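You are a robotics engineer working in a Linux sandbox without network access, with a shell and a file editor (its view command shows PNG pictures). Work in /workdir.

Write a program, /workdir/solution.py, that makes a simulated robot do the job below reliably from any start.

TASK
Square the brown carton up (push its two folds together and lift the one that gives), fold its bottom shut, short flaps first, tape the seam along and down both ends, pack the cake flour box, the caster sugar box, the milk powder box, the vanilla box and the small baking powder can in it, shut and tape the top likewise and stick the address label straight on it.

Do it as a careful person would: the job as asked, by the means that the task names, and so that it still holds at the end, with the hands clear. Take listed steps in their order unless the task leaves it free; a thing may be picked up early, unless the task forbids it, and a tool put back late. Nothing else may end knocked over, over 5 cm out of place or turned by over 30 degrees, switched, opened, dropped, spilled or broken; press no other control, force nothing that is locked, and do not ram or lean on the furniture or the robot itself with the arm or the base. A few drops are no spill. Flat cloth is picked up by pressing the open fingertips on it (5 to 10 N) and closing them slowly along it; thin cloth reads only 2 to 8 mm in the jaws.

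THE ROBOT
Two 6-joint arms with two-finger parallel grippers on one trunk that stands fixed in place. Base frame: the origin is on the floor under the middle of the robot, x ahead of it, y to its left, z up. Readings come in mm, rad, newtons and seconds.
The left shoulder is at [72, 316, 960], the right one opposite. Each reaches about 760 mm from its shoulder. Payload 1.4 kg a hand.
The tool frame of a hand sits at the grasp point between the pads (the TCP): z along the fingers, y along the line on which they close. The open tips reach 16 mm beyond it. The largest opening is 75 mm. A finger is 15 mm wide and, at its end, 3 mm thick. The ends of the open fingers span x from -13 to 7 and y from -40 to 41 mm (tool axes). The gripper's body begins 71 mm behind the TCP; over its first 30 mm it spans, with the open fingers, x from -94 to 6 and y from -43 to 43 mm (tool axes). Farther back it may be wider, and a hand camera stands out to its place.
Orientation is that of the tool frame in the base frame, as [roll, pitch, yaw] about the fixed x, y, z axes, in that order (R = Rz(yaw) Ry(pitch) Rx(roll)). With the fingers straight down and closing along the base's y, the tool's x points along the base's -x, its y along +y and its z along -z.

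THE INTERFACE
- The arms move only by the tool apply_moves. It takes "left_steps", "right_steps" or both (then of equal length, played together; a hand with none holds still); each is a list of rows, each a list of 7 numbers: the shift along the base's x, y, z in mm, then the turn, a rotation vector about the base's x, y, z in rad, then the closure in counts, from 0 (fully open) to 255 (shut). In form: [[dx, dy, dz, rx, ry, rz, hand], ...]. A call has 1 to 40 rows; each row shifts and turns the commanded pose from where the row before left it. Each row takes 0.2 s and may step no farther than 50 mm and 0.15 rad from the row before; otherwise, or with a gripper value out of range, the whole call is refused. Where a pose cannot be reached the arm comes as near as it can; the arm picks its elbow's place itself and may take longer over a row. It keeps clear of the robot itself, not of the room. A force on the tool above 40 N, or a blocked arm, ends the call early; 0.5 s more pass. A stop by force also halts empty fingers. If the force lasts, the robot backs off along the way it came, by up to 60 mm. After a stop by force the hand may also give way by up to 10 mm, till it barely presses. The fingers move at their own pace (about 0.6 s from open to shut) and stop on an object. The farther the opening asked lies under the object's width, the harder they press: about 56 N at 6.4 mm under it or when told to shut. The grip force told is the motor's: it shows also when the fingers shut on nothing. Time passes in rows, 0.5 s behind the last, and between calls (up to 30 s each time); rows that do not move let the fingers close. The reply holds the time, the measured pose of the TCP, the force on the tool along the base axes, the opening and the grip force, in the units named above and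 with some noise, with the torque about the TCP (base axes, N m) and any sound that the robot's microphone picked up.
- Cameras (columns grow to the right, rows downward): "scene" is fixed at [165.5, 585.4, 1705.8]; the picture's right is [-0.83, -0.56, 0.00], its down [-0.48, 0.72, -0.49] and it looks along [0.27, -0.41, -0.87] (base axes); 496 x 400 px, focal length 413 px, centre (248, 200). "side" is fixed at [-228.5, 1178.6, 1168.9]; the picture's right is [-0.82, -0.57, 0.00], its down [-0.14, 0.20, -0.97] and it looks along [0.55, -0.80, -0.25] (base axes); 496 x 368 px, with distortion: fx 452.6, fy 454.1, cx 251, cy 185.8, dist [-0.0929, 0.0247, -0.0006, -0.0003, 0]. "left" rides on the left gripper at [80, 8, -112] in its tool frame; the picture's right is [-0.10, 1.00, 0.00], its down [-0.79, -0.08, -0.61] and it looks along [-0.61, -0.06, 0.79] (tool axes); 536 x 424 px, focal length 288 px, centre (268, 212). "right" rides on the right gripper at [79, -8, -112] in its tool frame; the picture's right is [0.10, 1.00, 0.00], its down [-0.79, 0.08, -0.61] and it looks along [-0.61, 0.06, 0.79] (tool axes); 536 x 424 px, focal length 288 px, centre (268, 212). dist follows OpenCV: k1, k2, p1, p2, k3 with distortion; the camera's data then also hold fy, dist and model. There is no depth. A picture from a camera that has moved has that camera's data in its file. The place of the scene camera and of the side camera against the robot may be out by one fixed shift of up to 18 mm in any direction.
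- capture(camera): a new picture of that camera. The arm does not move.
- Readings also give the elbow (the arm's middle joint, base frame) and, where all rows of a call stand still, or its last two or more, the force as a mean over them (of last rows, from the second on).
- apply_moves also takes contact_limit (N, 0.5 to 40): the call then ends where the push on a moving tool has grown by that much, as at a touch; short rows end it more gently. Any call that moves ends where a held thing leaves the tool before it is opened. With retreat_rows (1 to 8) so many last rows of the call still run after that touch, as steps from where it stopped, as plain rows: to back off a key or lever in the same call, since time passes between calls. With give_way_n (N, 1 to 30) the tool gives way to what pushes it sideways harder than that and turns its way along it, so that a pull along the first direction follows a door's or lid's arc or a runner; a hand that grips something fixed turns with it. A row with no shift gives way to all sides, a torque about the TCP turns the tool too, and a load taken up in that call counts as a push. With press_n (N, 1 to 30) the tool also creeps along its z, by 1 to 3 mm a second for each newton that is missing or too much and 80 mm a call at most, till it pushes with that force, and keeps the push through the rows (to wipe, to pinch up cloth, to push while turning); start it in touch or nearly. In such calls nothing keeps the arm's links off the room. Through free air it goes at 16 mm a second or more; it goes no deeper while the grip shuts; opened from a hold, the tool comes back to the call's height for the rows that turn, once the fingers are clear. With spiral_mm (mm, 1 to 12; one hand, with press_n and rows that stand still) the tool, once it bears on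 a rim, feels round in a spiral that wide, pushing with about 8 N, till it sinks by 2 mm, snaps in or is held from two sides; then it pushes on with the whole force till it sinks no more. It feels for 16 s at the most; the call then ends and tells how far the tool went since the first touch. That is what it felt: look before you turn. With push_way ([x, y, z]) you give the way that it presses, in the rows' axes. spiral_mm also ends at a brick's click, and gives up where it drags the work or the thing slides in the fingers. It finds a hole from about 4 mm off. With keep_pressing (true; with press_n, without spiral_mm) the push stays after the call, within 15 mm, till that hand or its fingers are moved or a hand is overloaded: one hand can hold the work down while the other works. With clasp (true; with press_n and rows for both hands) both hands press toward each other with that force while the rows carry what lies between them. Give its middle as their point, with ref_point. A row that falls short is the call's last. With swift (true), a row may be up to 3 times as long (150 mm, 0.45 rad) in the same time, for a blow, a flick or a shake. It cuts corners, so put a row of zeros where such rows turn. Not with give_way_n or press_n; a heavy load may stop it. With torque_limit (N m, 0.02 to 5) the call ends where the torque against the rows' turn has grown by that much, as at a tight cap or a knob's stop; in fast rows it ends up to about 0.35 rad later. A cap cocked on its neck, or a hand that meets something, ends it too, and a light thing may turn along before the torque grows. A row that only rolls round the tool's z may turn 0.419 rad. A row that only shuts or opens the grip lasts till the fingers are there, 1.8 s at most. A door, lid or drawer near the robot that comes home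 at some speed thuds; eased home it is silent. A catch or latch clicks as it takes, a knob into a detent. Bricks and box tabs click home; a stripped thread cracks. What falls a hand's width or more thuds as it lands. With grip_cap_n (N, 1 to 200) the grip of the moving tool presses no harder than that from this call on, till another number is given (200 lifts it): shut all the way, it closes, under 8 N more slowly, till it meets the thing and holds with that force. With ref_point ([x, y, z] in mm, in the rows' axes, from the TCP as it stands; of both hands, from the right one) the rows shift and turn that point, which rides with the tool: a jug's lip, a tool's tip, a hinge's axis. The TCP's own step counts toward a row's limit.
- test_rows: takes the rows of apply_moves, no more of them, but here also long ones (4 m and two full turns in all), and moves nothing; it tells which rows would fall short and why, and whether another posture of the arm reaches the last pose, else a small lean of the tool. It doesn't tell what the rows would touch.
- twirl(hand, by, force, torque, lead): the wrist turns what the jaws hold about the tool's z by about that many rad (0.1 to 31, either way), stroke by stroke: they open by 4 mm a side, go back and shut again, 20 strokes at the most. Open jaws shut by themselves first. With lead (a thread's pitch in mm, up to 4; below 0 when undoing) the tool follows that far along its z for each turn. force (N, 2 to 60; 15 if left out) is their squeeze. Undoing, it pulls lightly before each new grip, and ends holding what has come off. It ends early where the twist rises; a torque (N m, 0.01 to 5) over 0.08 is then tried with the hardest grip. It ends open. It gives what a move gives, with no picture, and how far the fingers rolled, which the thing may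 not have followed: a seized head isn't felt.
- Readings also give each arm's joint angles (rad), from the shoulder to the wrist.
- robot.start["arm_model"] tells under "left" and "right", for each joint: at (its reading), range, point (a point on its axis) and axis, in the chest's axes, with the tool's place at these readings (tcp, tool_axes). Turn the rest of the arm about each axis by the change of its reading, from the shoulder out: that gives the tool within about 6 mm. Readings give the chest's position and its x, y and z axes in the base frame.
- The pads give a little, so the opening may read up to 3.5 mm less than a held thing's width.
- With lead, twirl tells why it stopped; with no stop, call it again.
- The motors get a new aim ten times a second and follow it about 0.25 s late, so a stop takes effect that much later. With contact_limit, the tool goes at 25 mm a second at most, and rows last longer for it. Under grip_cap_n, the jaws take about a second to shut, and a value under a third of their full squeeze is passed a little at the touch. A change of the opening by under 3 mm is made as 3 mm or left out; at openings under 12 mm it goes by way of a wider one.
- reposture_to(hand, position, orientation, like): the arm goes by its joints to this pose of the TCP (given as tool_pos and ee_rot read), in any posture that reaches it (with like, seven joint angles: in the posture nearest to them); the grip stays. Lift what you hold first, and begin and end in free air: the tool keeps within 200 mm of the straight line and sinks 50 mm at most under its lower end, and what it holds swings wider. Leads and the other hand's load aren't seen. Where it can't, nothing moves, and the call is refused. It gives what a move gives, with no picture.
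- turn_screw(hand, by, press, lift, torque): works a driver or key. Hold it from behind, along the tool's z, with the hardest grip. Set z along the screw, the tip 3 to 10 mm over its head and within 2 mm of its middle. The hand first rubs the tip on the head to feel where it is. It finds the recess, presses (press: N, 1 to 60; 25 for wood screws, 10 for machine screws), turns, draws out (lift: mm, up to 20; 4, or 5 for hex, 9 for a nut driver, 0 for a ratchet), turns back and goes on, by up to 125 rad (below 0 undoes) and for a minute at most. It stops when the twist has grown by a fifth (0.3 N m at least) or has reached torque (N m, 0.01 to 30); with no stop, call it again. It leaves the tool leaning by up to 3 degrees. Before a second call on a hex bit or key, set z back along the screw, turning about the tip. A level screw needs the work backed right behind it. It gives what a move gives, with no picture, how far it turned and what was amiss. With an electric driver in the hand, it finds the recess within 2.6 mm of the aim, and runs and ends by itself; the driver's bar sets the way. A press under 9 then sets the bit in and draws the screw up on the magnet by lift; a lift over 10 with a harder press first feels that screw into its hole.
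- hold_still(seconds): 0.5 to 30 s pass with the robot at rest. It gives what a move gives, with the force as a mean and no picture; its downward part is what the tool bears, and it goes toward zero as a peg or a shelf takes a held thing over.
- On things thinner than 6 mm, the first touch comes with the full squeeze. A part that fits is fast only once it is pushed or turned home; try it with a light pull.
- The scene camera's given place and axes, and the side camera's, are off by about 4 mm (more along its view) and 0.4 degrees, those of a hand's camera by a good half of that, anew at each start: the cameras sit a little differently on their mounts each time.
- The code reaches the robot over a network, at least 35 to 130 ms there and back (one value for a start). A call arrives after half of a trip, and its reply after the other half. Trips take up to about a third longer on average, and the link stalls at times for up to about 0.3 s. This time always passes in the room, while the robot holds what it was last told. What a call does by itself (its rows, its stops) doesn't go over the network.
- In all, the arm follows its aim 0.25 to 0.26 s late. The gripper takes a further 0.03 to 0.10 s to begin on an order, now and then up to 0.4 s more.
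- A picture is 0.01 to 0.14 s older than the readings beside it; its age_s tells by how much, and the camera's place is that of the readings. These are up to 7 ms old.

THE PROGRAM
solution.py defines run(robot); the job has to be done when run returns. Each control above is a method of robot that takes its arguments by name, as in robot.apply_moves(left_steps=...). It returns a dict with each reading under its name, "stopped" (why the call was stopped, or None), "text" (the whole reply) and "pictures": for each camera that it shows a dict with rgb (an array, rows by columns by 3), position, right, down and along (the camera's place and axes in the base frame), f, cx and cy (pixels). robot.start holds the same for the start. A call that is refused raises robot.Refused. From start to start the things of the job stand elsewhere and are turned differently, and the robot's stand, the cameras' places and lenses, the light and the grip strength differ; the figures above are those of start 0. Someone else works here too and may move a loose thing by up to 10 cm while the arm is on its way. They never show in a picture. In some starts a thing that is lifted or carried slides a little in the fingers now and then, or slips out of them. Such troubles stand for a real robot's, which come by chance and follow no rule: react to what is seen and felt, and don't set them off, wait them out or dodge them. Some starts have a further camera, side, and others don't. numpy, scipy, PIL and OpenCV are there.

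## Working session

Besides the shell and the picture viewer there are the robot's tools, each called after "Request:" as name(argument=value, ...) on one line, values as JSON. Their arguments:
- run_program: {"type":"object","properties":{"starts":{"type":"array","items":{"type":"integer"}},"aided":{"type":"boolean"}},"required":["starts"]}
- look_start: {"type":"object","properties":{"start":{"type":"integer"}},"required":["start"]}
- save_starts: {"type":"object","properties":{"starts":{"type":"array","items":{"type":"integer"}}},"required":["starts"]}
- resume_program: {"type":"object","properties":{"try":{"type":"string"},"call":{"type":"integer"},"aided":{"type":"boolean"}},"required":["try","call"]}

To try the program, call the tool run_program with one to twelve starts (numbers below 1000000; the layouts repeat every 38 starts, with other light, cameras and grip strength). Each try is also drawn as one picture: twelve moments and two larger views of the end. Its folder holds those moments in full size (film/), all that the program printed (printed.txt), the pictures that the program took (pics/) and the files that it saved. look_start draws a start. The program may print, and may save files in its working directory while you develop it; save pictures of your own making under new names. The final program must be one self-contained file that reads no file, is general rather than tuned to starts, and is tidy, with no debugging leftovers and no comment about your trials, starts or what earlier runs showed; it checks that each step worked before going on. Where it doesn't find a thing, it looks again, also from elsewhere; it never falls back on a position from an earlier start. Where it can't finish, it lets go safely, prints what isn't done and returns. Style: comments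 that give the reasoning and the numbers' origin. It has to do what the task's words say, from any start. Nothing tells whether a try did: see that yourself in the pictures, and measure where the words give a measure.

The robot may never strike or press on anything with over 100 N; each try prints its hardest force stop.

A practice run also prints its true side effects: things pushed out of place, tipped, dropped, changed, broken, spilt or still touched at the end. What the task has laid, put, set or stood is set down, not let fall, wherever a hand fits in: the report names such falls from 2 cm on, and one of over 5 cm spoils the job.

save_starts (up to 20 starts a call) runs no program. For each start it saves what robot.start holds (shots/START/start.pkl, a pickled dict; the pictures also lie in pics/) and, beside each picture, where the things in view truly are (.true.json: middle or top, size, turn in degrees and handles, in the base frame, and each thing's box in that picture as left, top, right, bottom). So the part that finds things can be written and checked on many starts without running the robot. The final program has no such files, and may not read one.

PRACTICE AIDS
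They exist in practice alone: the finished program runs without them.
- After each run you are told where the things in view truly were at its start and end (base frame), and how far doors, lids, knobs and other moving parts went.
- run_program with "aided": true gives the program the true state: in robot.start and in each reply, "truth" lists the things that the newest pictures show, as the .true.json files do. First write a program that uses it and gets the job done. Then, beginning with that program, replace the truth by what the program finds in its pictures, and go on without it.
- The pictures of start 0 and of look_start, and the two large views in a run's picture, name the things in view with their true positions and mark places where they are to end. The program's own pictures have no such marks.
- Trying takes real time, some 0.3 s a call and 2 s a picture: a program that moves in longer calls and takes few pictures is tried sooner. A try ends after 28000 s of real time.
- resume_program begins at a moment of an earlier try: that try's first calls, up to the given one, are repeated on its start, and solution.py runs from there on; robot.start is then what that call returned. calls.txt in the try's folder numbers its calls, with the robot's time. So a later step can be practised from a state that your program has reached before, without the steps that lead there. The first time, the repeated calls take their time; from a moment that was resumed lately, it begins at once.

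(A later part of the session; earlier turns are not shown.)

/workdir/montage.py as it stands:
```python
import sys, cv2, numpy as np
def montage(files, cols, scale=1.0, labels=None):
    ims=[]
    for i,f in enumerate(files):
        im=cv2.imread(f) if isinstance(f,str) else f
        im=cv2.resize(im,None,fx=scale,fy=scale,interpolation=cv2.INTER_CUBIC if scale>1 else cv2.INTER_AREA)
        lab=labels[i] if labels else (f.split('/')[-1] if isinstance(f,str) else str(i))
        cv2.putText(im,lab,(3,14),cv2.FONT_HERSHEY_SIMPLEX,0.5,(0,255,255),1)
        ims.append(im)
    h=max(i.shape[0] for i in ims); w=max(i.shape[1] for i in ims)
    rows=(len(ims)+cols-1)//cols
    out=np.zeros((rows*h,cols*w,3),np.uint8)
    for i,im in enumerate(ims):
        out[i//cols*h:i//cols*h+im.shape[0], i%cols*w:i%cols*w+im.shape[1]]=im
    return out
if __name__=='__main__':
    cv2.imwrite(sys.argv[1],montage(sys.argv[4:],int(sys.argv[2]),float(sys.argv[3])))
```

```bash
cd /workdir; wc -l src/*.py; cat src/h_erect.py
```

```text
   216 src/a_base.py
   310 src/b_robot.py
   128 src/b_room.py
   190 src/c_calib.py
   256 src/c_sight.py
   116 src/d_carton.py
    47 src/e_things.py
   103 src/f_poses.py
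   277 src/g_job.py
   284 src/h_erect.py
   202 src/i_shut.py
   269 src/j_tape.py
   202 src/k_move.py
   244 src/l_pack.py
   172 src/m_label.py
    59 src/z_run.py
  3075 total
# ----------------------------------------------------------------------------------------------
# From the flat carton to one that stands square with its bottom up.
# ----------------------------------------------------------------------------------------------
# A fold opens only if it is pushed at its hinge, between the two layers. With the hands leant in by
# 35 degrees, the upper corner of the fingertips is there when the lower one is on the table: at the
# left fold with shut jaws, at the right one, which hovers 5 mm, with the jaws 7 mm open.
FOLD_JAWS = {LEFT: 0, RIGHT: 7}
FOLD_TIP = {hand: TOE - s * (3 + FOLD_JAWS[hand] / 2) * Y for hand, s in SIDE.items()}
CREEP = 10    # seconds in which a crease that is held gives all that it will; it then keeps 0.6 of its angle


def fold_push(carton, hand, p, tilt):
    return with_point(p, rot(carton.away, -SIDE[hand] * 35) @ pointing(tilt, azimuth(carton.away)), FOLD_TIP[hand])


def lying(carton, skew):
    """The carton risen to this skew, with its near wall still where it lies on the table."""
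    risen = carton.but(skew=skew)
    return risen.at(risen.p + carton.wall(NEAR)[0] - risen.wall(NEAR)[0], risen.R)


def fold(carton, hand, offset):
    """A point on the left or right fold, so far from its middle away from the robot."""
    return carton.wall(NEAR if hand == LEFT else FAR)[0] + SIDE[hand] * LONG / 2 * carton.along + offset * carton.away


def chord(carton):
    """The fingertips' corners are blunt: in touch with both folds they read 6 mm less than the folds lie apart."""
    return np.linalg.norm(fold(carton, LEFT, 0) - fold(carton, RIGHT, 0)) - 6


def roof_press(carton, skew, tilt, height):
    """The left fingertip on the wall that is uppermost, 70 mm from the right fold."""
    p = fold(lying(carton, skew), RIGHT, 0) + 70 * carton.along + (CARD + height) * Z
    return with_point(p, leaning(LEFT, carton.along, 18, tilt), TOE + 3 * Y)


def straining(hand, pose, force):
    """The pose that is commanded for the hand to push its fold with this force: the robot keeps that, too, off its body."""
    q = joints_for(hand, *pose)[0]
    return pose_at(hand, q + torques(hand, q, force, FOLD_TIP[hand]) / STIFFNESS)


def opening(carton, offset, *tilts):
    """Over the folds, at them, pushing them, and with the right one raised."""
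    def stage(skew, gap=0.0, height=0.0):
        spots = (fold(lying(carton, skew), hand, offset) + s * gap * carton.along + height * Z for hand, s in SIDE.items())
        return {hand: fold_push(carton, hand, spot, tilt) for hand, spot, tilt in zip(SIDE, spots, tilts)}

    stages = [stage(carton.skew, 6), stage(carton.skew, 35, 48), stage(45), stage(100)]
    return stages + [{hand: straining(hand, pose, -SIDE[hand] * 12 * carton.along) for hand, pose in stages[0].items()}]


SQUARE = Work(opening, (-25, -10, -38), (33, 21, 44), (33, 21, 44), touches=("table",))
OVERFOLD = Work(lambda carton, tilt: [{LEFT: roof_press(carton, skew, tilt, height)} for skew, height in ((95, 40), (138, 0))],
                (12, 22, 32))


def open_folds(job):
    """Push the folds together, and lead the right one up along its arc."""
    carton, (offset, *tilts) = job.carton, job.choose(SQUARE)
    along, flat = carton.along, carton.skew < 8

    def pose(hand, p):
        return fold_push(carton, hand, p, tilts[hand == RIGHT])

    def tip(hand):
        return job.arm[hand].point(FOLD_TIP[hand])

    def span():
        return np.linalg.norm(tip(LEFT) - tip(RIGHT))

    def go(left, *rights, force=0.0, speed=60):
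        for hand, arm in job.arm.items():
            arm.push, arm.touch = -SIDE[hand] * force * unit(left - rights[-1]), FOLD_TIP[hand]
        job.lead_both(*({LEFT: pose(LEFT, left), RIGHT: pose(RIGHT, p)} for p in rights), speed=speed, wait=1)

    left, right = fold(carton, LEFT, offset) + 5 * along, fold(carton, RIGHT, offset) - 7 * along - 1.3 * Z
    for hand, arm in job.arm.items():
        arm.grip = jaws(FOLD_JAWS[hand])
    job.approach({LEFT: pose(LEFT, left + 60 * Z), RIGHT: pose(RIGHT, right + 60 * Z)})
    go(left + 18 * Z, right + 18 * Z)
    job.settle(*SIDE, tries=2)
    # Touching the table tells its height better than pictures do. The left hand stays on it as a stop.
    go(left - 4 * Z, right - 4 * Z * flat, speed=40)
    # The right one creeps straight up to its fold, and hops where its rubber jams on the table; what stops a hop is the fold.
    floor, jams = tip(RIGHT)[2], 0
    for _ in range(14):
        here, missing = tip(RIGHT), span() - chord(carton)
        ground, high = vec(*right[:2], floor) + (here - right) @ along * along, here[2] > floor + 2.2
        if high:
            way = [ground - 3 * Z + min(missing - 1, 0) * along]
        elif missing > (2.5 if jams < 2 else 8):
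            way = [ground + 5 * Z - along] * bool(jams) + [ground + 2 * bool(jams) * Z + min(missing + 4, 9) * along]
        else:
            break
        job.lead(RIGHT, *(pose(RIGHT, p) for p in way), speed=30, wait=1)
        jams = 0 if (tip(RIGHT) - here) @ along >= 2 else jams + (not high)
    left, right = tip(LEFT), vec(*tip(RIGHT)[:2], floor)
    for force, sink in ((4, 3), (9, 2)) if flat else ():
        go(left - 3 * Z, right - sink * Z, force=force)
        require(abs(span() - chord(carton)) < 8, "the fingers are not on the folds")
    left, right, closed = tip(LEFT) - 5 * Z, tip(RIGHT), span()
    hinge = right - WIDE * (Z * sind(carton.skew) - along * cosd(carton.skew))
    skew = carton.skew
    # The creases resist with 0.45 N m. Nearly flat, that takes 20 N, for want of leverage; then less and less.
    for goal, force in ((4, 15), (9, 20), (16, 17), (24, 12), (45, 6), (70, 3), (100, 3)):
        if goal > skew:
            angles = np.linspace(skew, goal, 2 + int((goal - skew) / 12))[1:]
            go(left, *(hinge + WIDE * (Z * sind(angle) - along * cosd(angle)) for angle in angles), force=force)
            skew = goal
            # The fold may run well ahead of its aim, or behind it: the fingertip's height tells how far it has come.
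            risen = lying(carton, np.degrees(np.arcsin(np.clip((tip(RIGHT) - hinge)[2] / WIDE, sind(2), 1))))
            job.note(CARTON, risen)
            if flat and goal <= 45:
                gained, due = closed - span(), chord(carton) - chord(risen)
                require(gained < due + 20, "a finger slipped off its fold")
                if goal >= 24 and gained < due / 2 - 1:
                    # The carton is coming up flat, like a board: it is laid down again.
                    go(left, right, force=9)
                    job.note(CARTON, carton)
                    raise Trouble("the fold did not give")
    carton = lying(carton, 100)
    job.note(CARTON, carton.at(carton.p + along * ((tip(RIGHT) - fold(carton, RIGHT, 0)) @ along), carton.R))


def square_up(job):
    """Open the carton, and bend it on to its stop at 135 degrees, from where it springs back to square."""
    for _ in range(3):
        if job.carton.skew < 8 and not job.suits(OPENING_UP, job.carton):
            drag_flat(job, OPENING_UP)
    (tilt,) = job.choose(OVERFOLD)
    open_folds(job)
    carton, left, right = job.carton, job.arm[LEFT], job.arm[RIGHT]
    left.push = 0 * Z
    job.shift(LEFT, 35 * carton.along + 48 * Z)
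    job.travel({LEFT: roof_press(carton, 100, tilt, 30)}, wait=1)
    job.settle(LEFT, tries=1)
    left.touch = TOE
    job.lead(LEFT, roof_press(carton, 100, tilt, 0), (*roof_press(carton, 100, tilt, -4), -2.5 * Z), speed=50, wait=1)
    right.push = 0 * Z
    job.lead(RIGHT, shifted(right.aim, -25 * carton.along), shifted(right.aim, 40 * Z - 70 * carton.along))
    job.lead(LEFT, *(roof_press(carton, skew, tilt, -5.5) for skew in np.linspace(105, 138, 6)), speed=60, wait=1)
    job.pause(CREEP + 2)
    job.lead(LEFT, *((*roof_press(carton, skew, tilt, height), 0 * Z) for skew, height in
                     ((130, -4), (122, -3), (115, -3), (108, -2), (101, -1), (95, 0), (95, 40))), speed=70)
    require(is_square(find_lying(job, 92)), "the carton sprang back out of square")


def is_square(carton):
    return abs(carton.skew - 90) < 9


def find_lying(job, skew):
    return job.locate(CARTON, *(lying(job.carton, guess) for guess in (skew, 2, 20, 40, 60, 78, 92, 108)))


# Carrying the carton by a long flap, as (pitch, share of the way, gap to the table). An edge that dragged
# along the seam would shear the carton, so that part of the way, and the turn, come last.
LANDING = (1, 26), (1, 3), (1, -1)
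RAISING = [(0, 0, 0), (11, 0, 0), (22, 0, 0), (38, 0, 3), (55, 0.35, 14), (72, 0.75, 24), *((90, *stage) for stage in LANDING)]
HOISTING = [(0, 0, 0), (0, 0, 10), (0, 0, 26), *((0, *stage) for stage in LANDING)]
SAG = 4    # degrees by which the carton's weight bends the flap that it hangs from


def pinching(states, wall, lean, aside, bends):
    """Stages that lead the carton through (state, flap's bend) pairs, with the way onto its flap before and off it after."""
    def stage(k, off=False):
        # Off the flap, the fingertips clear its edge by 10 to 20 mm. Leant more, the hand needs less reach upward.
        (state, bent), above = states[k], off and states[k][0].stands
        return {LEFT: flap_pinch(state, wall, state.flaps[UP, wall] + bent, 52 if above else lean, aside + 25 * above,
                                 59 + 45 * off + 11 * above, bends[k]), CARTON: state}

    return [stage(0, True), *map(stage, range(len(states))), stage(-1, True)]


def carrying(carton, goal, wall, lean, aside, bend=0.0):
    """Stages that stand the carton at the goal. If it lies, it is taken by its roof's flap.

    The hand cannot lie level so near the robot: it begins steeper by bend degrees, and the flap bends that much.
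    """
    turn, way = azimuth(goal.along) - azimuth(carton.along), goal.p - carton.p
    across, plan, states = way @ carton.away * carton.away, HOISTING if carton.stands else RAISING, []
    for pitch, share, gap in plan:
        R = rot(Z, share ** 3 * turn) @ rot(carton.along, pitch) @ carton.R
        states.append((carton.at(carton.p + share * across + share ** 3 * (way - across), R).resting(gap), -SAG * (gap > 0)))
    return pinching(states, wall, lean, aside, [max(bend - pitch, 0) for pitch, _, _ in plan])


def shearing(carton, wall, lean, aside):
    """Stages that square the standing carton: bent in, the flap presses the opposite edge down while its own wall is moved."""
    square = carton.but(skew=92.0)
    square = square.at(square.p + carton.wall(OPPOSITE[wall])[0] - square.wall(OPPOSITE[wall])[0], square.R)
    return pinching([(carton, 0), (carton, 10), (square, 10), (square, 0)], wall, lean, aside, [0] * 4)


STANDING_PINCHES = list(product((NEAR, FAR), (34, 20), (-20, 20)))
LYING_PINCHES = [(FAR, lean, aside, bend) for bend in (22, 32, 40) for aside in (-20, -55, 20) for lean in (34, 22, 44)]
PICK_UP = Work(lambda carton, pinch: pinching([(lying(carton, 90), 0)], *pinch[:3], pinch[3:])[:2], LYING_PINCHES)
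OPENING_UP = [SQUARE, OVERFOLD, PICK_UP]
SHEAR = Work(lambda carton, pinch: shearing(carton, *pinch), STANDING_PINCHES)


def handle(job, work, state):
    """Pinch a long flap, take the carton through the stages of this work, and let go."""
    stages, arm, lies = work.stages(state, *job.choose(work, state)), job.arm[LEFT], not job.carton.stands
    before, first, *way, landing, last, after = (stage[LEFT] for stage in stages)
    arm.grip, arm.touch = jaws(44), 0 * Z
    job.approach({LEFT: before})
    job.lead(LEFT, first, speed=70, wait=1)
    arm.grip = SHUT
    if lies:
        job.lead(LEFT, *(shifted(first, height * Z) for height in (0, 4, 10, 16)), way.pop(0), way.pop(0), speed=80, wait=1)
    else:
        job.grip({LEFT: SHUT}, wait=5)
    require(1 < arm.width < 6, "the fingers missed the flap")
    job.note(CARTON, stages[-1][CARTON].resting())
    job.lead(LEFT, *way, speed=100, wait=2)
    job.lead(LEFT, landing, last, speed=30, wait=2)
    job.catch_up([LEFT], Z)
    job.grip({LEFT: jaws(40)}, wait=3)
    job.lead(LEFT, after, wait=1)
    job.locate(CARTON)


def carry(job, works, later):
    """Stand the carton, whether it lies or stands, where these works can be done, and if it can be the later ones too."""
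    carton = job.carton
    pinches = [pinch for pinch in (STANDING_PINCHES if carton.stands else LYING_PINCHES)
               if job.ease(carrying(carton, carton, *pinch)[:2]) > 0]
    require(pinches, "the fingers cannot get at a long flap")
    way = Work(lambda goal, pinch: carrying(carton, goal, *pinch), pinches)
    upright = Carton(carton.p, np.column_stack([carton.along, -carton.away, Z])).resting()
    handle(job, way, job.standing_place([*works, way], later, upright))


def flat_press(carton, hand, tilt, out, offset, height):
    """A fingertip on the flat carton, so far out along the seam and offset away from the robot."""
    p = carton.p * [1, 1, 0] + SIDE[hand] * out * carton.along + offset * carton.away + (TABLE + 8 + height) * Z
    return touching(p, Z, leaning(hand, carton.along, min(out / 4.4, 25), tilt))


def dragging(goal):
    return Work(lambda carton, out, offset, tilt: [{hand: flat_press(state, hand, tilt, out, offset, height) for hand in SIDE}
                                                   for state in (carton, goal) for height in (0, 40)],
                (140, 110, 88), (-15, 25), (20, 32, 44), touches=("table",))


def drag_flat(job, works):
    """Drag the flat carton by two fingertips to where these works can be done."""
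    carton = job.carton
    rim = np.array([(x, y, 0, 0.0) for x, y in product(np.linspace(-185, 185, 13), np.linspace(-125, 125, 9))
                    if abs(x) > 180 or abs(y) > 120])

    def gap(state):
        axes = np.column_stack([state.along, -state.away, Z])
        return job.room.clearance(carried(rim, vec(*state.p[:2], TABLE + 4), axes), but=(CARTON, "table"))

    places, heading = [], azimuth(carton.along)
    for dx, dy, turn in product(range(-75, 76, 15), range(-60, 61, 12), range(-28, 29, 7)):
        state = carton.put(carton.p[0] + dx, carton.p[1] + dy, heading + turn)
        if gap(state) > 4 and gap(carton.put(*(state.p + carton.p)[:2] / 2, heading + turn / 2)) > min(4, gap(carton)) - 2:
            places.append((state, (np.hypot(dx, dy) + 2 * abs(turn)) / 1500 + np.exp((job.table_edge + 100 - state.p[0]) / 8)))
    goal = job.best_place(works, places)
    require(goal, "there is no place on the table where the carton can be opened")
    if distance(goal.pose, carton.pose) < 1:
        return
    out, offset, tilt = job.choose(dragging(goal))

    def stage(state, height, force):
        # The card slides on the table at 0.3 of the load; the rubber tips hold on it at more.
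        drag = 0.3 * force * (state is goal) * (goal.p - carton.p) / (np.linalg.norm(goal.p - carton.p) + 10)
        return {hand: (*flat_press(state, hand, tilt, out, offset, height), drag - force * Z) for hand in SIDE}

    for arm in job.arm.values():
        arm.grip, arm.touch = SHUT, TIP
    job.approach({hand: flat_press(carton, hand, tilt, out, offset, 40) for hand in SIDE})
    job.lead_both(stage(carton, 0, 0), stage(carton, -3, 3), speed=40, wait=1)
    job.lead_both(stage(goal, -3, 3), speed=40, wait=2)
    job.catch_up(SIDE, X + Y)
    job.relax()
    job.lead_both({hand: shifted(arm.aim, 40 * Z) for hand, arm in job.arm.items()}, speed=80)
    job.note(CARTON, goal)
    find_lying(job, carton.skew)
```

```bash
cd /workdir; ls runs/102_start286 runs/102_start286/pics | head -80; cat src/g_job.py
```

```text
runs/102_start286:
calls.txt
film
film.png
lag.pkl
log.txt
moves.txt
pics
printed.txt
solution.py
survey_0037.pkl

runs/102_start286/pics:
000_left.json
000_left.png
000_right.json
000_right.png
000_scene.json
000_scene.png
000_side.json
000_side.png
002_left.json
002_left.png
003_right.json
003_right.png
006_left.json
006_left.png
007_right.json
007_right.png
009_left.json
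009_left.png
010_right.json
010_right.png
013_left.json
013_left.png
014_right.json
014_right.png
016_left.json
016_left.png
017_right.json
017_right.png
020_left.json
020_left.png
021_right.json
021_right.png
024_left.json
024_left.png
025_right.json
025_right.png
027_left.json
027_left.png
028_right.json
028_right.png
031_left.json
031_left.png
032_right.json
032_right.png
036_right.json
036_right.png
040_right.json
040_right.png
044_right.json
044_right.png
045_scene.json
045_scene.png
# ----------------------------------------------------------------------------------------------
# The job's footing: what is known of the things, where to look from, and where the work is easiest.
# ----------------------------------------------------------------------------------------------
CARTON, TAPE_GUN, ADDRESS, LABEL_FEEDER = "carton", "tape gun", "address label", "label feeder"
PARKED = {hand: (vec(330, 470 * s, 990), pointing(20, 10 * s)) for hand, s in SIDE.items()}
EASY = 10.0      # a margin (see Job.ease) that leaves nothing to wish for
ENOUGH = 3.0     # and one that will do
HEADINGS = range(95, 131, 5)    # of the seam: the right hand's gun needs its right end turned from the robot
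# Changes to a viewpoint that is out of reach: swing round the target, height (degrees), distance, roll.
VIEW_CHANGES = sorted(product((0, 15, -15, 35, -35), (0, 10, -10, 20), (0, -50, 60, -110), (0, 30, -30)),
                      key=lambda c: abs(c[0]) + abs(c[1]) + abs(c[2]) / 5 + abs(c[3]) / 3)


class Work:
    """Key poses of a piece of work, as stages {hand: pose}, for each of its choices; earlier ones are preferred.

    A stage may name the carton as it then stands, for the hands' bodies to clear. touches names what the fingers may touch.
    slack is added to the joints' margin where that is not the point.
    """

    def __init__(self, stages, *choices, touches=(), width=8.0, enough=EASY, slack=0.0):
        self.stages, self.choices = stages, list(product(*choices))
        self.touches, self.width, self.enough, self.slack = touches, width, enough, slack


class Job(Robot):
    def __init__(self, link):
        super().__init__(link)
        self.things = {}
        self.table_edge = None
        self.gun_home = None     # where the tape gun lay when it was first touched
        self.gun_rest = None     # and where it lies between the strips
        self.packed = []
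        self.doubted = {}        # the things that a close look did not bear out during this step
        self.hold = None         # the pose of what the right hand holds, in its tool axes

    carton = property(lambda self: self.things[CARTON])

    def note(self, name, thing):
        self.things[name], self.room.things[name] = thing, thing.boxes()

    def forget(self, name):
        del self.room.things[name]
        return self.things.pop(name)

    def under_hand(self, hand, thing, hold):
        """Where a thing that has just left the hand is to be looked for."""
        p, R = self.arm[hand].pose()
        return thing.at(vec(*(p + R @ hold[0])[:2], thing.p[2]), rot(Z, azimuth(R @ hold[1][:, 0])))

    @staticmethod
    def bearing(hand, target):
        """From this side a hand looks at a target most easily."""
        return azimuth(vec(60, 300 * SIDE[hand], 0) - target) + 14

    def viewpoint(self, hand, target, swing, far, height, others):
        """A free pose that has the target 20 degrees off the fingers, in the middle of the picture's clear part."""
        for more_swing, higher, farther, roll in VIEW_CHANGES:
            way = rot(Z, self.bearing(hand, target) + swing + more_swing) @ vec(cosd(height + higher), 0, sind(height + higher))
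            pose = with_point(target + (far + farther) * way, frame(-way, x=-Z) @ rot(Z, roll) @ rot(Y, 20),
                              vec(80, 8 * SIDE[hand], -112))
            if self.arm[hand].room(pose) > 0.08:
                if self.room.clearance(arm_balls(hand, joints_for(hand, *pose)[0], 0), others) > 35:
                    return pose
        raise Trouble(f"the {hand} camera finds no place to look from")

    def pictures(self, target, hands, swing=0.0, far=400.0, height=45.0):
        goals = {hand: PARKED[hand] for hand in SIDE if self.arm[hand].held is None}
        others = None
        for hand in hands:
            goals[hand] = self.viewpoint(hand, target, swing, far, height, others)
            others = self.arm[hand].balls(joints_for(hand, *goals[hand])[0])
        self.travel(goals)
        # Shut jaws hide the least; they are shut only here, where nothing can get between them.
        self.grip({hand: SHUT for hand in hands}, wait=4 if any(self.arm[hand].width > 3 for hand in hands) else 1)
        return [self.look(hand) for hand in hands]

    def locate(self, name, *guesses, hands=SIDE, sides=1):
        """Find a thing where it is expected; failing that, in any of the guessed states round there, from more sides."""
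        guesses = guesses or (self.things[name],)
        self.note(name, guesses[0])
        hands, others, views = [hand for hand in hands if self.arm[hand].held is None], bulk_of(self.things, name), []
        for side, (swing, far, wide) in enumerate(((0, 400, 130), (-35, 480, 130), (35, 480, 220)), 1):
            views += self.pictures(guesses[0].p + 20 * Z, hands, swing, far)
            if side < sides:
                continue
            fits = [found(guesses[0], views, others, grid(36, 36, 6), range(-12, 13, 3))]
            # A thing that has been moved farther may still seem to fit nearby, by some of its edges.
            if fits[0][1] < SURE or side > 1 or self.doubted:
                fits += [found(guess, views, others, grid(wide, wide, 8), range(-48, 49, 4)) for guess in guesses]
            thing, sure = max(fits, key=lambda fit: fit[1])
            if sure >= (SURE if side == 1 else thing.faintest):
                self.note(name, thing)
                return thing
        raise Trouble(f"the {name} is not to be seen")

    def locate_with(self, neighbours, name, *guesses, hands):
        """A thing that is found elsewhere may have been moved with all that stands by it."""
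        before = self.things[name]
        if np.linalg.norm(self.locate(name, *guesses, hands=hands).p - before.p) > 15:
            for other in neighbours:
                with suppress(Trouble):
                    self.locate(other, hands=hands)
        return self.things[name]

    def confirm(self, name, *hands):
        """A last look from close by: someone may have moved the thing while the hands were on their way.

        Such a look shows little, so it is not repeated if one from afar has since found the thing at the same place.
        """
        thing = self.things[name]
        if name not in self.doubted or np.linalg.norm(self.doubted[name].p - thing.p) > 12:
            if not stays(thing, [self.look(hand) for hand in hands], bulk_of(self.things, name)):
                self.doubted[name] = thing
                raise Trouble(f"the {name} is not where it was")

    def approach(self, goals, name=CARTON, still=()):
        """Go to the poses from which a step begins; an idle hand keeps out of the way."""
        self.travel({**PARKED, **goals})
        hands = [hand for hand in goals if hand not in still]
        self.settle(*hands, tries=2)
        self.confirm(name, *hands)

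    def bring(self, hand, goal):
        """Take what a hand holds to goal(carton). If the carton has been moved meanwhile, the other hand looks for it."""
        try:
            self.approach({hand: goal(self.carton)})
        except Trouble:
            if self.doubted.get(CARTON) is not self.carton:
                raise
            self.travel({hand: PARKED[hand]})
            self.approach({hand: goal(self.locate(CARTON))})

    def ease(self, stages, touches=(), width=8.0, floor=-np.inf, slack=0.0):
        """The least margin at these stages: in mm to the things, and in hundredths of a radian to the joints' ends."""
        postures = [{hand: joints_for(hand, *stage[hand][:2], self.arm[hand].offset) for hand in SIDE if hand in stage}
                    for stage in stages]
        least = slack + min(100 * room for posture in postures for _, room in posture.values())
        boxes = self.room.boxes((CARTON, *touches))
        for stage, posture in zip(stages, postures):
            if least <= floor:
                break
            arms = [arm_balls(hand, q, width) for hand, (q, _) in posture.items()]
            balls = np.vstack(arms)
            least = min(least, gaps(balls, boxes).min())
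            if len(arms) == 2:
                least = min(least, apartness(*arms) - 20)    # the robot itself keeps its arms some 20 mm apart
            if CARTON in stage:
                # The balls enclose the bodies generously, and a flap gives way.
                least = min(least, gaps(balls[balls[:, 3] > 0], stage[CARTON].boxes()).min() + 8)
        return least

    def best_choice(self, work, thing, floor=-np.inf):
        best = floor, work.choices[0]
        for choice in work.choices:
            ease = self.ease(work.stages(thing, *choice), work.touches, work.width, best[0], work.slack)
            best = max(best, (ease, choice), key=lambda pair: pair[0])
            if ease >= work.enough:
                break
        return best

    def choose(self, work, thing=None):
        ease, choice = self.best_choice(work, thing or self.carton)
        if ease < -ENOUGH:
            raise Trouble("the hands have no room for the next step")
        return choice

    def suits(self, works, carton):
        return all(self.best_choice(work, carton, 0)[0] >= ENOUGH for work in works)

    def best_place(self, works, places):
        """Of (carton, cost) pairs, the carton that leaves these works the widest margins; None if none will do."""
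        best, chosen = np.exp(ENOUGH / 4), None
        for carton, cost in sorted(places, key=lambda place: place[1]):
            for work in works:
                if cost < best:
                    cost += np.exp(-min(self.best_choice(work, carton, -4 * np.log(best - cost))[0], 2 * EASY) / 4)
            if cost < best - 1e-6:
                best, chosen = cost, carton
        return chosen

    def standing_place(self, works, later, carton, headings=HEADINGS):
        """The best place for these works, and if it can be for the later ones too.

        The erect carton is to stand all on the table, with room to turn: its corners lie 138 mm out.
        """
        places = []
        for x, y in product(range(370, 491, 12), range(-100, 181, 20)):
            gap = self.room.clearance(np.array([[x, y, TABLE + 4, 138]]), but=(CARTON, "table"))
            for heading in headings:
                inside = x - LONG / 2 * abs(cosd(heading)) - WIDE / 2 * sind(heading) - self.table_edge
                way = np.linalg.norm(carton.p[:2] - (x, y)) + 2 * abs(heading - azimuth(carton.along))
                places.append((carton.put(x, y, heading), np.exp(-gap / 8) + np.exp(-(inside + 15) / 8) + way / 3000))
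        place = self.best_place([*later, *works], places) or self.best_place(works, places)
        require(place, "there is no place on the table where the arms can do the next step")
        return place

    def back_off(self, arm):
        """Let go of any flap, and leave by whichever way is the freest."""
        if self.room.clearance(arm.balls()) < 25:
            if arm.held is None:
                self.grip({arm.hand: jaws(arm.width + 20 * (arm.grip == SHUT and arm.width > 1))})
            back = -arm.aim[1][:, 2]
            ways = [shifted(arm.aim, far * unit(way)) for far in (70, 40, 15) for way in (back, back + Z, Z)]
            self.lead(arm.hand, max(ways, key=lambda pose: min(self.room.clearance(arm.balls(joints_for(arm.hand, *pose)[0])),
                                                               1000 * arm.room(pose))), speed=60, wait=1)
        if arm.astray:
            self.restate(arm)

    def withdraw(self):
        """Get both hands free. A move that is cut short on the way is no reason to leave out the others."""
        for move in (self.relax, *(lambda arm=arm: self.back_off(arm) for arm in self.arm.values())):
            for _ in range(2):
                with suppress(Trouble):
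                    move()
                    break

    def attempt(self, what, step, look_again=None, done=lambda: False, tries=6):
        """Do a step, which raises Trouble unless it sees its result; after trouble, back off, look and try again.

        Unless told otherwise, it is the carton that is looked for.
        """
        self.doubted = {}
        for count in range(tries + 1):
            try:
                if count:
                    self.withdraw()
                    (look_again or (lambda: self.locate(CARTON, sides=2)))()
                    if done():
                        return None
                if count < tries:
                    return step()
            except Trouble as trouble:
                print(f"While trying to {what}: {trouble}.")
        raise Trouble(f"could not {what}")


def look_round(job):
    """Calibrate the arms, and find all things on the table."""
    calibration = survey(job)
    seen_by = {hand: [view for view in calibration.views if view.hand == hand] for hand in SIDE}
    middle = [view for view in calibration.views if abs(view.p[1]) < 260]
    heights = {}

    def search(name, thing, views, shifts, turns, least=SURE):
        views, others, heights[name] = list(views), bulk_of(job.things, name), thing.p[2]
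        for swing in (0, -40, 40, None):
            guess, sure = found(thing, views, others, shifts, turns)
            if sure >= least:
                return job.note(name, guess)
            require(swing is not None, f"the {name} is not to be seen")
            views += job.pictures(guess.p if swing else thing.p, [LEFT if thing.p[1] > 0 else RIGHT], swing, 480)

    search("leaflet", LEAFLET, middle, grid(160, 180, 8), range(-27, 28, 3))
    search(CARTON, flat_carton(), middle, grid(160, 200, 8), range(-36, 37, 3))
    search("board", BOARD, seen_by[RIGHT], grid(130, 130, 8), range(-24, 25, 3), 0.38)
    for name in (FLOUR, SUGAR, MILK, VANILLA):
        search(name, GOODS[name], seen_by[LEFT], grid(260, 260, 8), range(0, 180, 10))
    calibration.refine(job.things, heights)
    for arm in job.arm.values():
        arm.aim = arm.pose()
    for name, thing in job.things.items():
        job.note(name, thing)
    search(CAN, GOODS[CAN], seen_by[LEFT], grid(260, 260, 4), [0])
    search("tray", TRAY, seen_by[LEFT], grid(170, 170, 8), range(0, 180, 4))
    board = job.things["board"]
    for name, thing in ((TAPE_GUN, GUN), (ADDRESS, LABEL), (LABEL_FEEDER, FEEDER)):
        search(name, thing.at(vec(*board.p[:2], thing.p[2]), board.R), seen_by[RIGHT], grid(130, 130, 6), range(-12, 13, 3))

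    # The table reaches at least as far as the things on it do, but for a corner that may overhang.
    nearest = min(box.corners()[:, 0].min() for name in (CARTON, "board", "tray") for box in job.things[name].boxes()) + 20
    target = vec(nearest - 50, 0, TABLE)
    views = job.pictures(target, [LEFT], -70, 460) + job.pictures(target, [RIGHT], 42, 460)
    # What shows nearer than 170 mm is the robot's own beam.
    places = np.outer(np.linspace(max(nearest - 150, 170), max(nearest + 10, 170), 41) - TABLE_EDGE.p[0], X)
    edge, sure = found(TABLE_EDGE, views, bulk_of(job.things, None), places, (-2, 0, 2))
    job.table_edge = edge.p[0] if sure >= SURE else nearest
```

```bash
cd /workdir; grep -nE "open_folds|square_up" runs/102_start287/moves.txt | cut -c1-260 | head -70; ls runs/102_start287
```

```text
18:51 open_folds:22  l[476 169 805] e[-1  1 -1] r[1 1 0] F[1 0 1] w0.0 r[ 465 -229  804] e[-5 -1 -4] r[-1  1  0] F[1 0 1] w7.9
19:56 open_folds:23  l[469 163 762] e[0 0 1] r[ 0 -1  0] F[-1 -1  2] w0.0 r[ 466 -218  766] e[4 1 1] r[ 0 -1  0] F[0 0 2] w7.9
20:59 open_folds:26  l[471 163 741] e[2 0 2] r[0 0 0] F[-3  0  3] w0.0 r[ 460 -218  745] e[-2  0  2] r[0 0 0] F[-2 -1  4] w7.9
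21:60 open_folds:38  r[ 464 -210  748] e[2 0 3] r[0 0 0] F[ 1 -1 -2] w7.9
22:61 open_folds:38  r[ 465 -211  745] e[ 3 -1  3] r[ 0 -1 -1] F[-2 -1  5] w7.9
23:62 open_folds:38  r[ 464 -204  746] e[ 2 -2  1] r[ 0 -1 -1] F[ 3 -1 -2] w7.9
24:63 open_folds:42  l[471 160 741] e[ 0 -3  3] r[-1  0  0] F[-4  5  6] w0.0 r[ 468 -204  745] e[4 0 4] r[ 0 -1 -1] F[-2 -3  2] w7.8
25:64 open_folds:42  l[472 160 741] e[ 1 -3  3] r[-1  0  0] F[-3  9  3] w0.0 r[ 469 -204  745] e[5 0 3] r[ 0 -1 -1] F[-1 -7 -1] w7.5
26:65 open_folds:51  l[476 159 741] e[ 3 -1  5] r[-1 -1  0] F[-4 16  2] w0.0 r[ 471 -204  753] e[ 2 -1  3] r[ 0  0 -1] F[  0 -14  -2] w7.0
27:66 open_folds:51  l[479 157 741] e[ 7 -2  5] r[-1 -1  1] F[-3 21  1] w0.0 r[ 473 -203  768] e[ 5 -1  5] r[ 0  0 -1] F[ -1 -19   0] w6.8
28:67 open_folds:51  l[480 157 741] e[ 8 -3  5] r[-1 -1  1] F[-3 19  1] w0.0 r[ 474 -198  788] e[5 0 6] r[ 0 -1 -1] F[ -2 -17   1] w7.0
29:68 open_folds:51  l[480 157 741] e[ 7 -3  6] r[-1 -1  0] F[-3 12  0] w0.0 r[ 474 -190  807] e[5 0 6] r[ 1 -1 -1] F[ -1 -11   1] w7.3
30:69 open_folds:51  l[481 157 743] e[ 0 -2  1] r[-1  0  0] F[0 3 1] w0.0 r[ 469 -189  815] e[-1  2  0] r[0 0 0] F[-1 -1  1] w7.8
35:81 open_folds:22  l[485 181 807] e[-1  2 -1] r[1 1 1] F[0 0 1] w0.0 r[ 472 -204  805] e[-3 -2 -6] r[-1  1  0] F[ 0 -1  2] w7.9
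36:86 open_folds:23  l[483 178 766] e[-3 -1  0] r[-1  0  0] F[1 0 3] w0.0 r[ 478 -202  773] e[2 0 3] r[ 1 -1  0] F[0 1 3] w7.9
37:89 open_folds:26  l[487 180 743] e[1 1 0] r[0 0 0] F[-4 -1  2] w0.0 r[ 475 -204  748] e[ 0 -1  1] r[0 0 0] F[-2  1  3] w7.9
38:90 open_folds:38  r[ 476 -194  749] e[0 1 1] r[0 0 0] F[ 0 -1 -1] w7.9
39:91 open_folds:38  r[ 476 -185  750] e[0 0 1] r[0 0 0] F[-3  0  2] w7.9
40:92 open_folds:42  l[490 179 742] e[ 3 -2  2] r[0 0 0] F[-3  2  3] w0.0 r[ 477 -183  749] e[1 2 4] r[ 0  0 -1] F[-3 -4  2] w7.8
41:93 open_folds:42  l[491 179 742] e[ 4 -2  2] r[ 0 -1  0] F[-2  7  1] w0.0 r[ 477 -183  749] e[1 1 3] r[ 0  0 -1] F[-1 -8  0] w7.3
42:94 open_folds:51  l[497 178 742] e[ 6 -1  4] r[ 0 -1  1] F[-3 14  3] w0.0 r[ 479 -183  755] e[1 0 1] r[ 0  0 -1] F[ -3 -15  -2] w7.0
43:95 open_folds:51  l[501 177 744] e[10 -2  6] r[ 0 -1  1] F[-4 18  2] w0.0 r[ 482 -181  773] e[5 1 5] r[ 1  0 -1] F[  0 -18   1] w6.9
44:96 open_folds:51  l[502 177 745] e[11 -2  7] r[-1 -1  1] F[-2 16  1] w0.0 r[ 482 -174  794] e[5 4 9] r[ 1 -1 -1] F[  0 -15   1] w7.2
45:97 open_folds:51  l[503 176 746] e[12 -2  8] r[-1 -2  1] F[-1 12  0] w0.0 r[ 481 -163  815] e[ 4  7 10] r[ 2 -1  0] F[ -1 -12   1] w7.5
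46:98 open_folds:51  l[502 176 746] e[11 -3  9] r[-1 -1  1] F[-2  4  0] w0.0 r[ 468 -130  844] e[-10  10  -6] r[1 2 1] F[-1 -4 -2] w7.8
47:99 open_folds:51  l[503 178 745] e[12 -1  8] r[ 0 -2  1] F[-1  2  0] w0.0 r[473 -84 879] e[-6  1 -6] r[0 2 0] F[ 0 -4 -2] w7.9
48:100 open_folds:51  l[503 179 744] e[12  1  7] r[ 0 -2  1] F[-2  4  0] w0.0 r[479 -25 878] e[ -3 -17 -14] r[-2  2 -2] F[-3 -7  2] w7.6
49:101 square_up:9  l[502 225 782] e[10 11 -4] r[ 2 -2  2] F[-1  1 -1] w0.0
50:102 square_up:10  l[506  38 928] e[ 0 -1 -3] r[0 0 0] F[-5  3 -2] w0.0
51:104 square_up:13  l[503  43 897] e[-3  1  2] r[0 0 0] F[-1  0  3] w0.0
52:105 square_up:15  r[486 -77 935] e[6 0 3] r[ 1 -1 -1] F[ 0  0 -2] w7.9
53:106 square_up:16  l[503 131 837] e[ -6   4 -10] r[1 1 0] F[ 2 -1  1] w0.0
54:108 square_up:18  l[510  28 942] e[ 4 -1  1] r[ 0 -1  0] F[-6  4 -2] w0.0
calls.txt
ck_1.pkl
ck_2.pkl
con_0038.pkl
con_0055.pkl
con_0085.pkl
film
film.png
lag.pkl
loc_0049.pkl
loc_0080.pkl
loc_0120.pkl
loc_0133.pkl
loc_0146.pkl
loc_0159.pkl
loc_0172.pkl
loc_0185.pkl
loc_0198.pkl
loc_0211.pkl
loc_0224.pkl
log.txt
moves.txt
pics
printed.txt
solution.py
survey_0033.pkl
```

View /workdir/runs/102_start287/film.png

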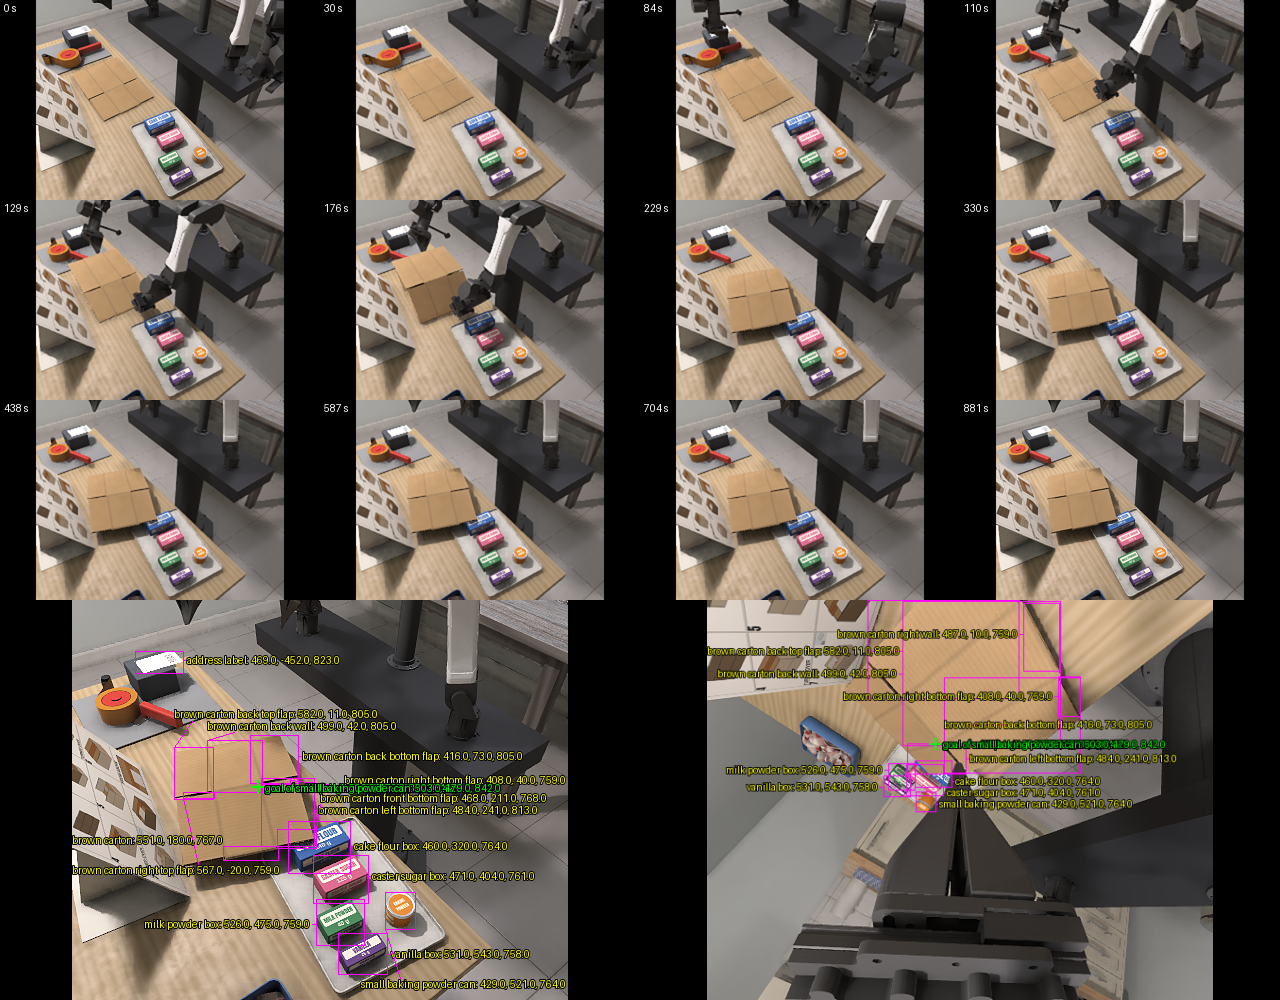

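```bash
cd /workdir; python3 pics.py 102_start286 3,7,10,14,17,21,25,28,32,36,40,44 4 0.8; cat pics.py; sed -n 66,74p runs/102_start287/calls.txt | cut -c1-400
```

```text
import sys,cv2,numpy as np,glob
from montage import montage
def show(run,names,cols=4,scale=0.6,f='/workdir/v/a.png'):
    ims=[]
    for n in names:
        for p in sorted(glob.glob(f'/workdir/runs/{run}/pics/{n:03d}_*.png')):
            im=np.ascontiguousarray(cv2.imread(p)[:330][::-1,::-1]); cv2.putText(im,p.split('/')[-1][:-4],(5,22),0,0.8,(0,255,255),2); ims.append(im)
    cv2.imwrite(f,montage(ims,cols,scale))
if __name__=='__main__': show(sys.argv[1],[int(x) for x in sys.argv[2].split(',')],*(eval(a) for a in sys.argv[3:]))
66 124.9 s apply_moves
67 126.1 s apply_moves
68 127.2 s apply_moves
69 128.4 s apply_moves
70 129.4 s apply_moves
71 130.3 s apply_moves
72 132.3 s apply_moves
73 133.1 s reposture_to
74 134.0 s apply_moves
```

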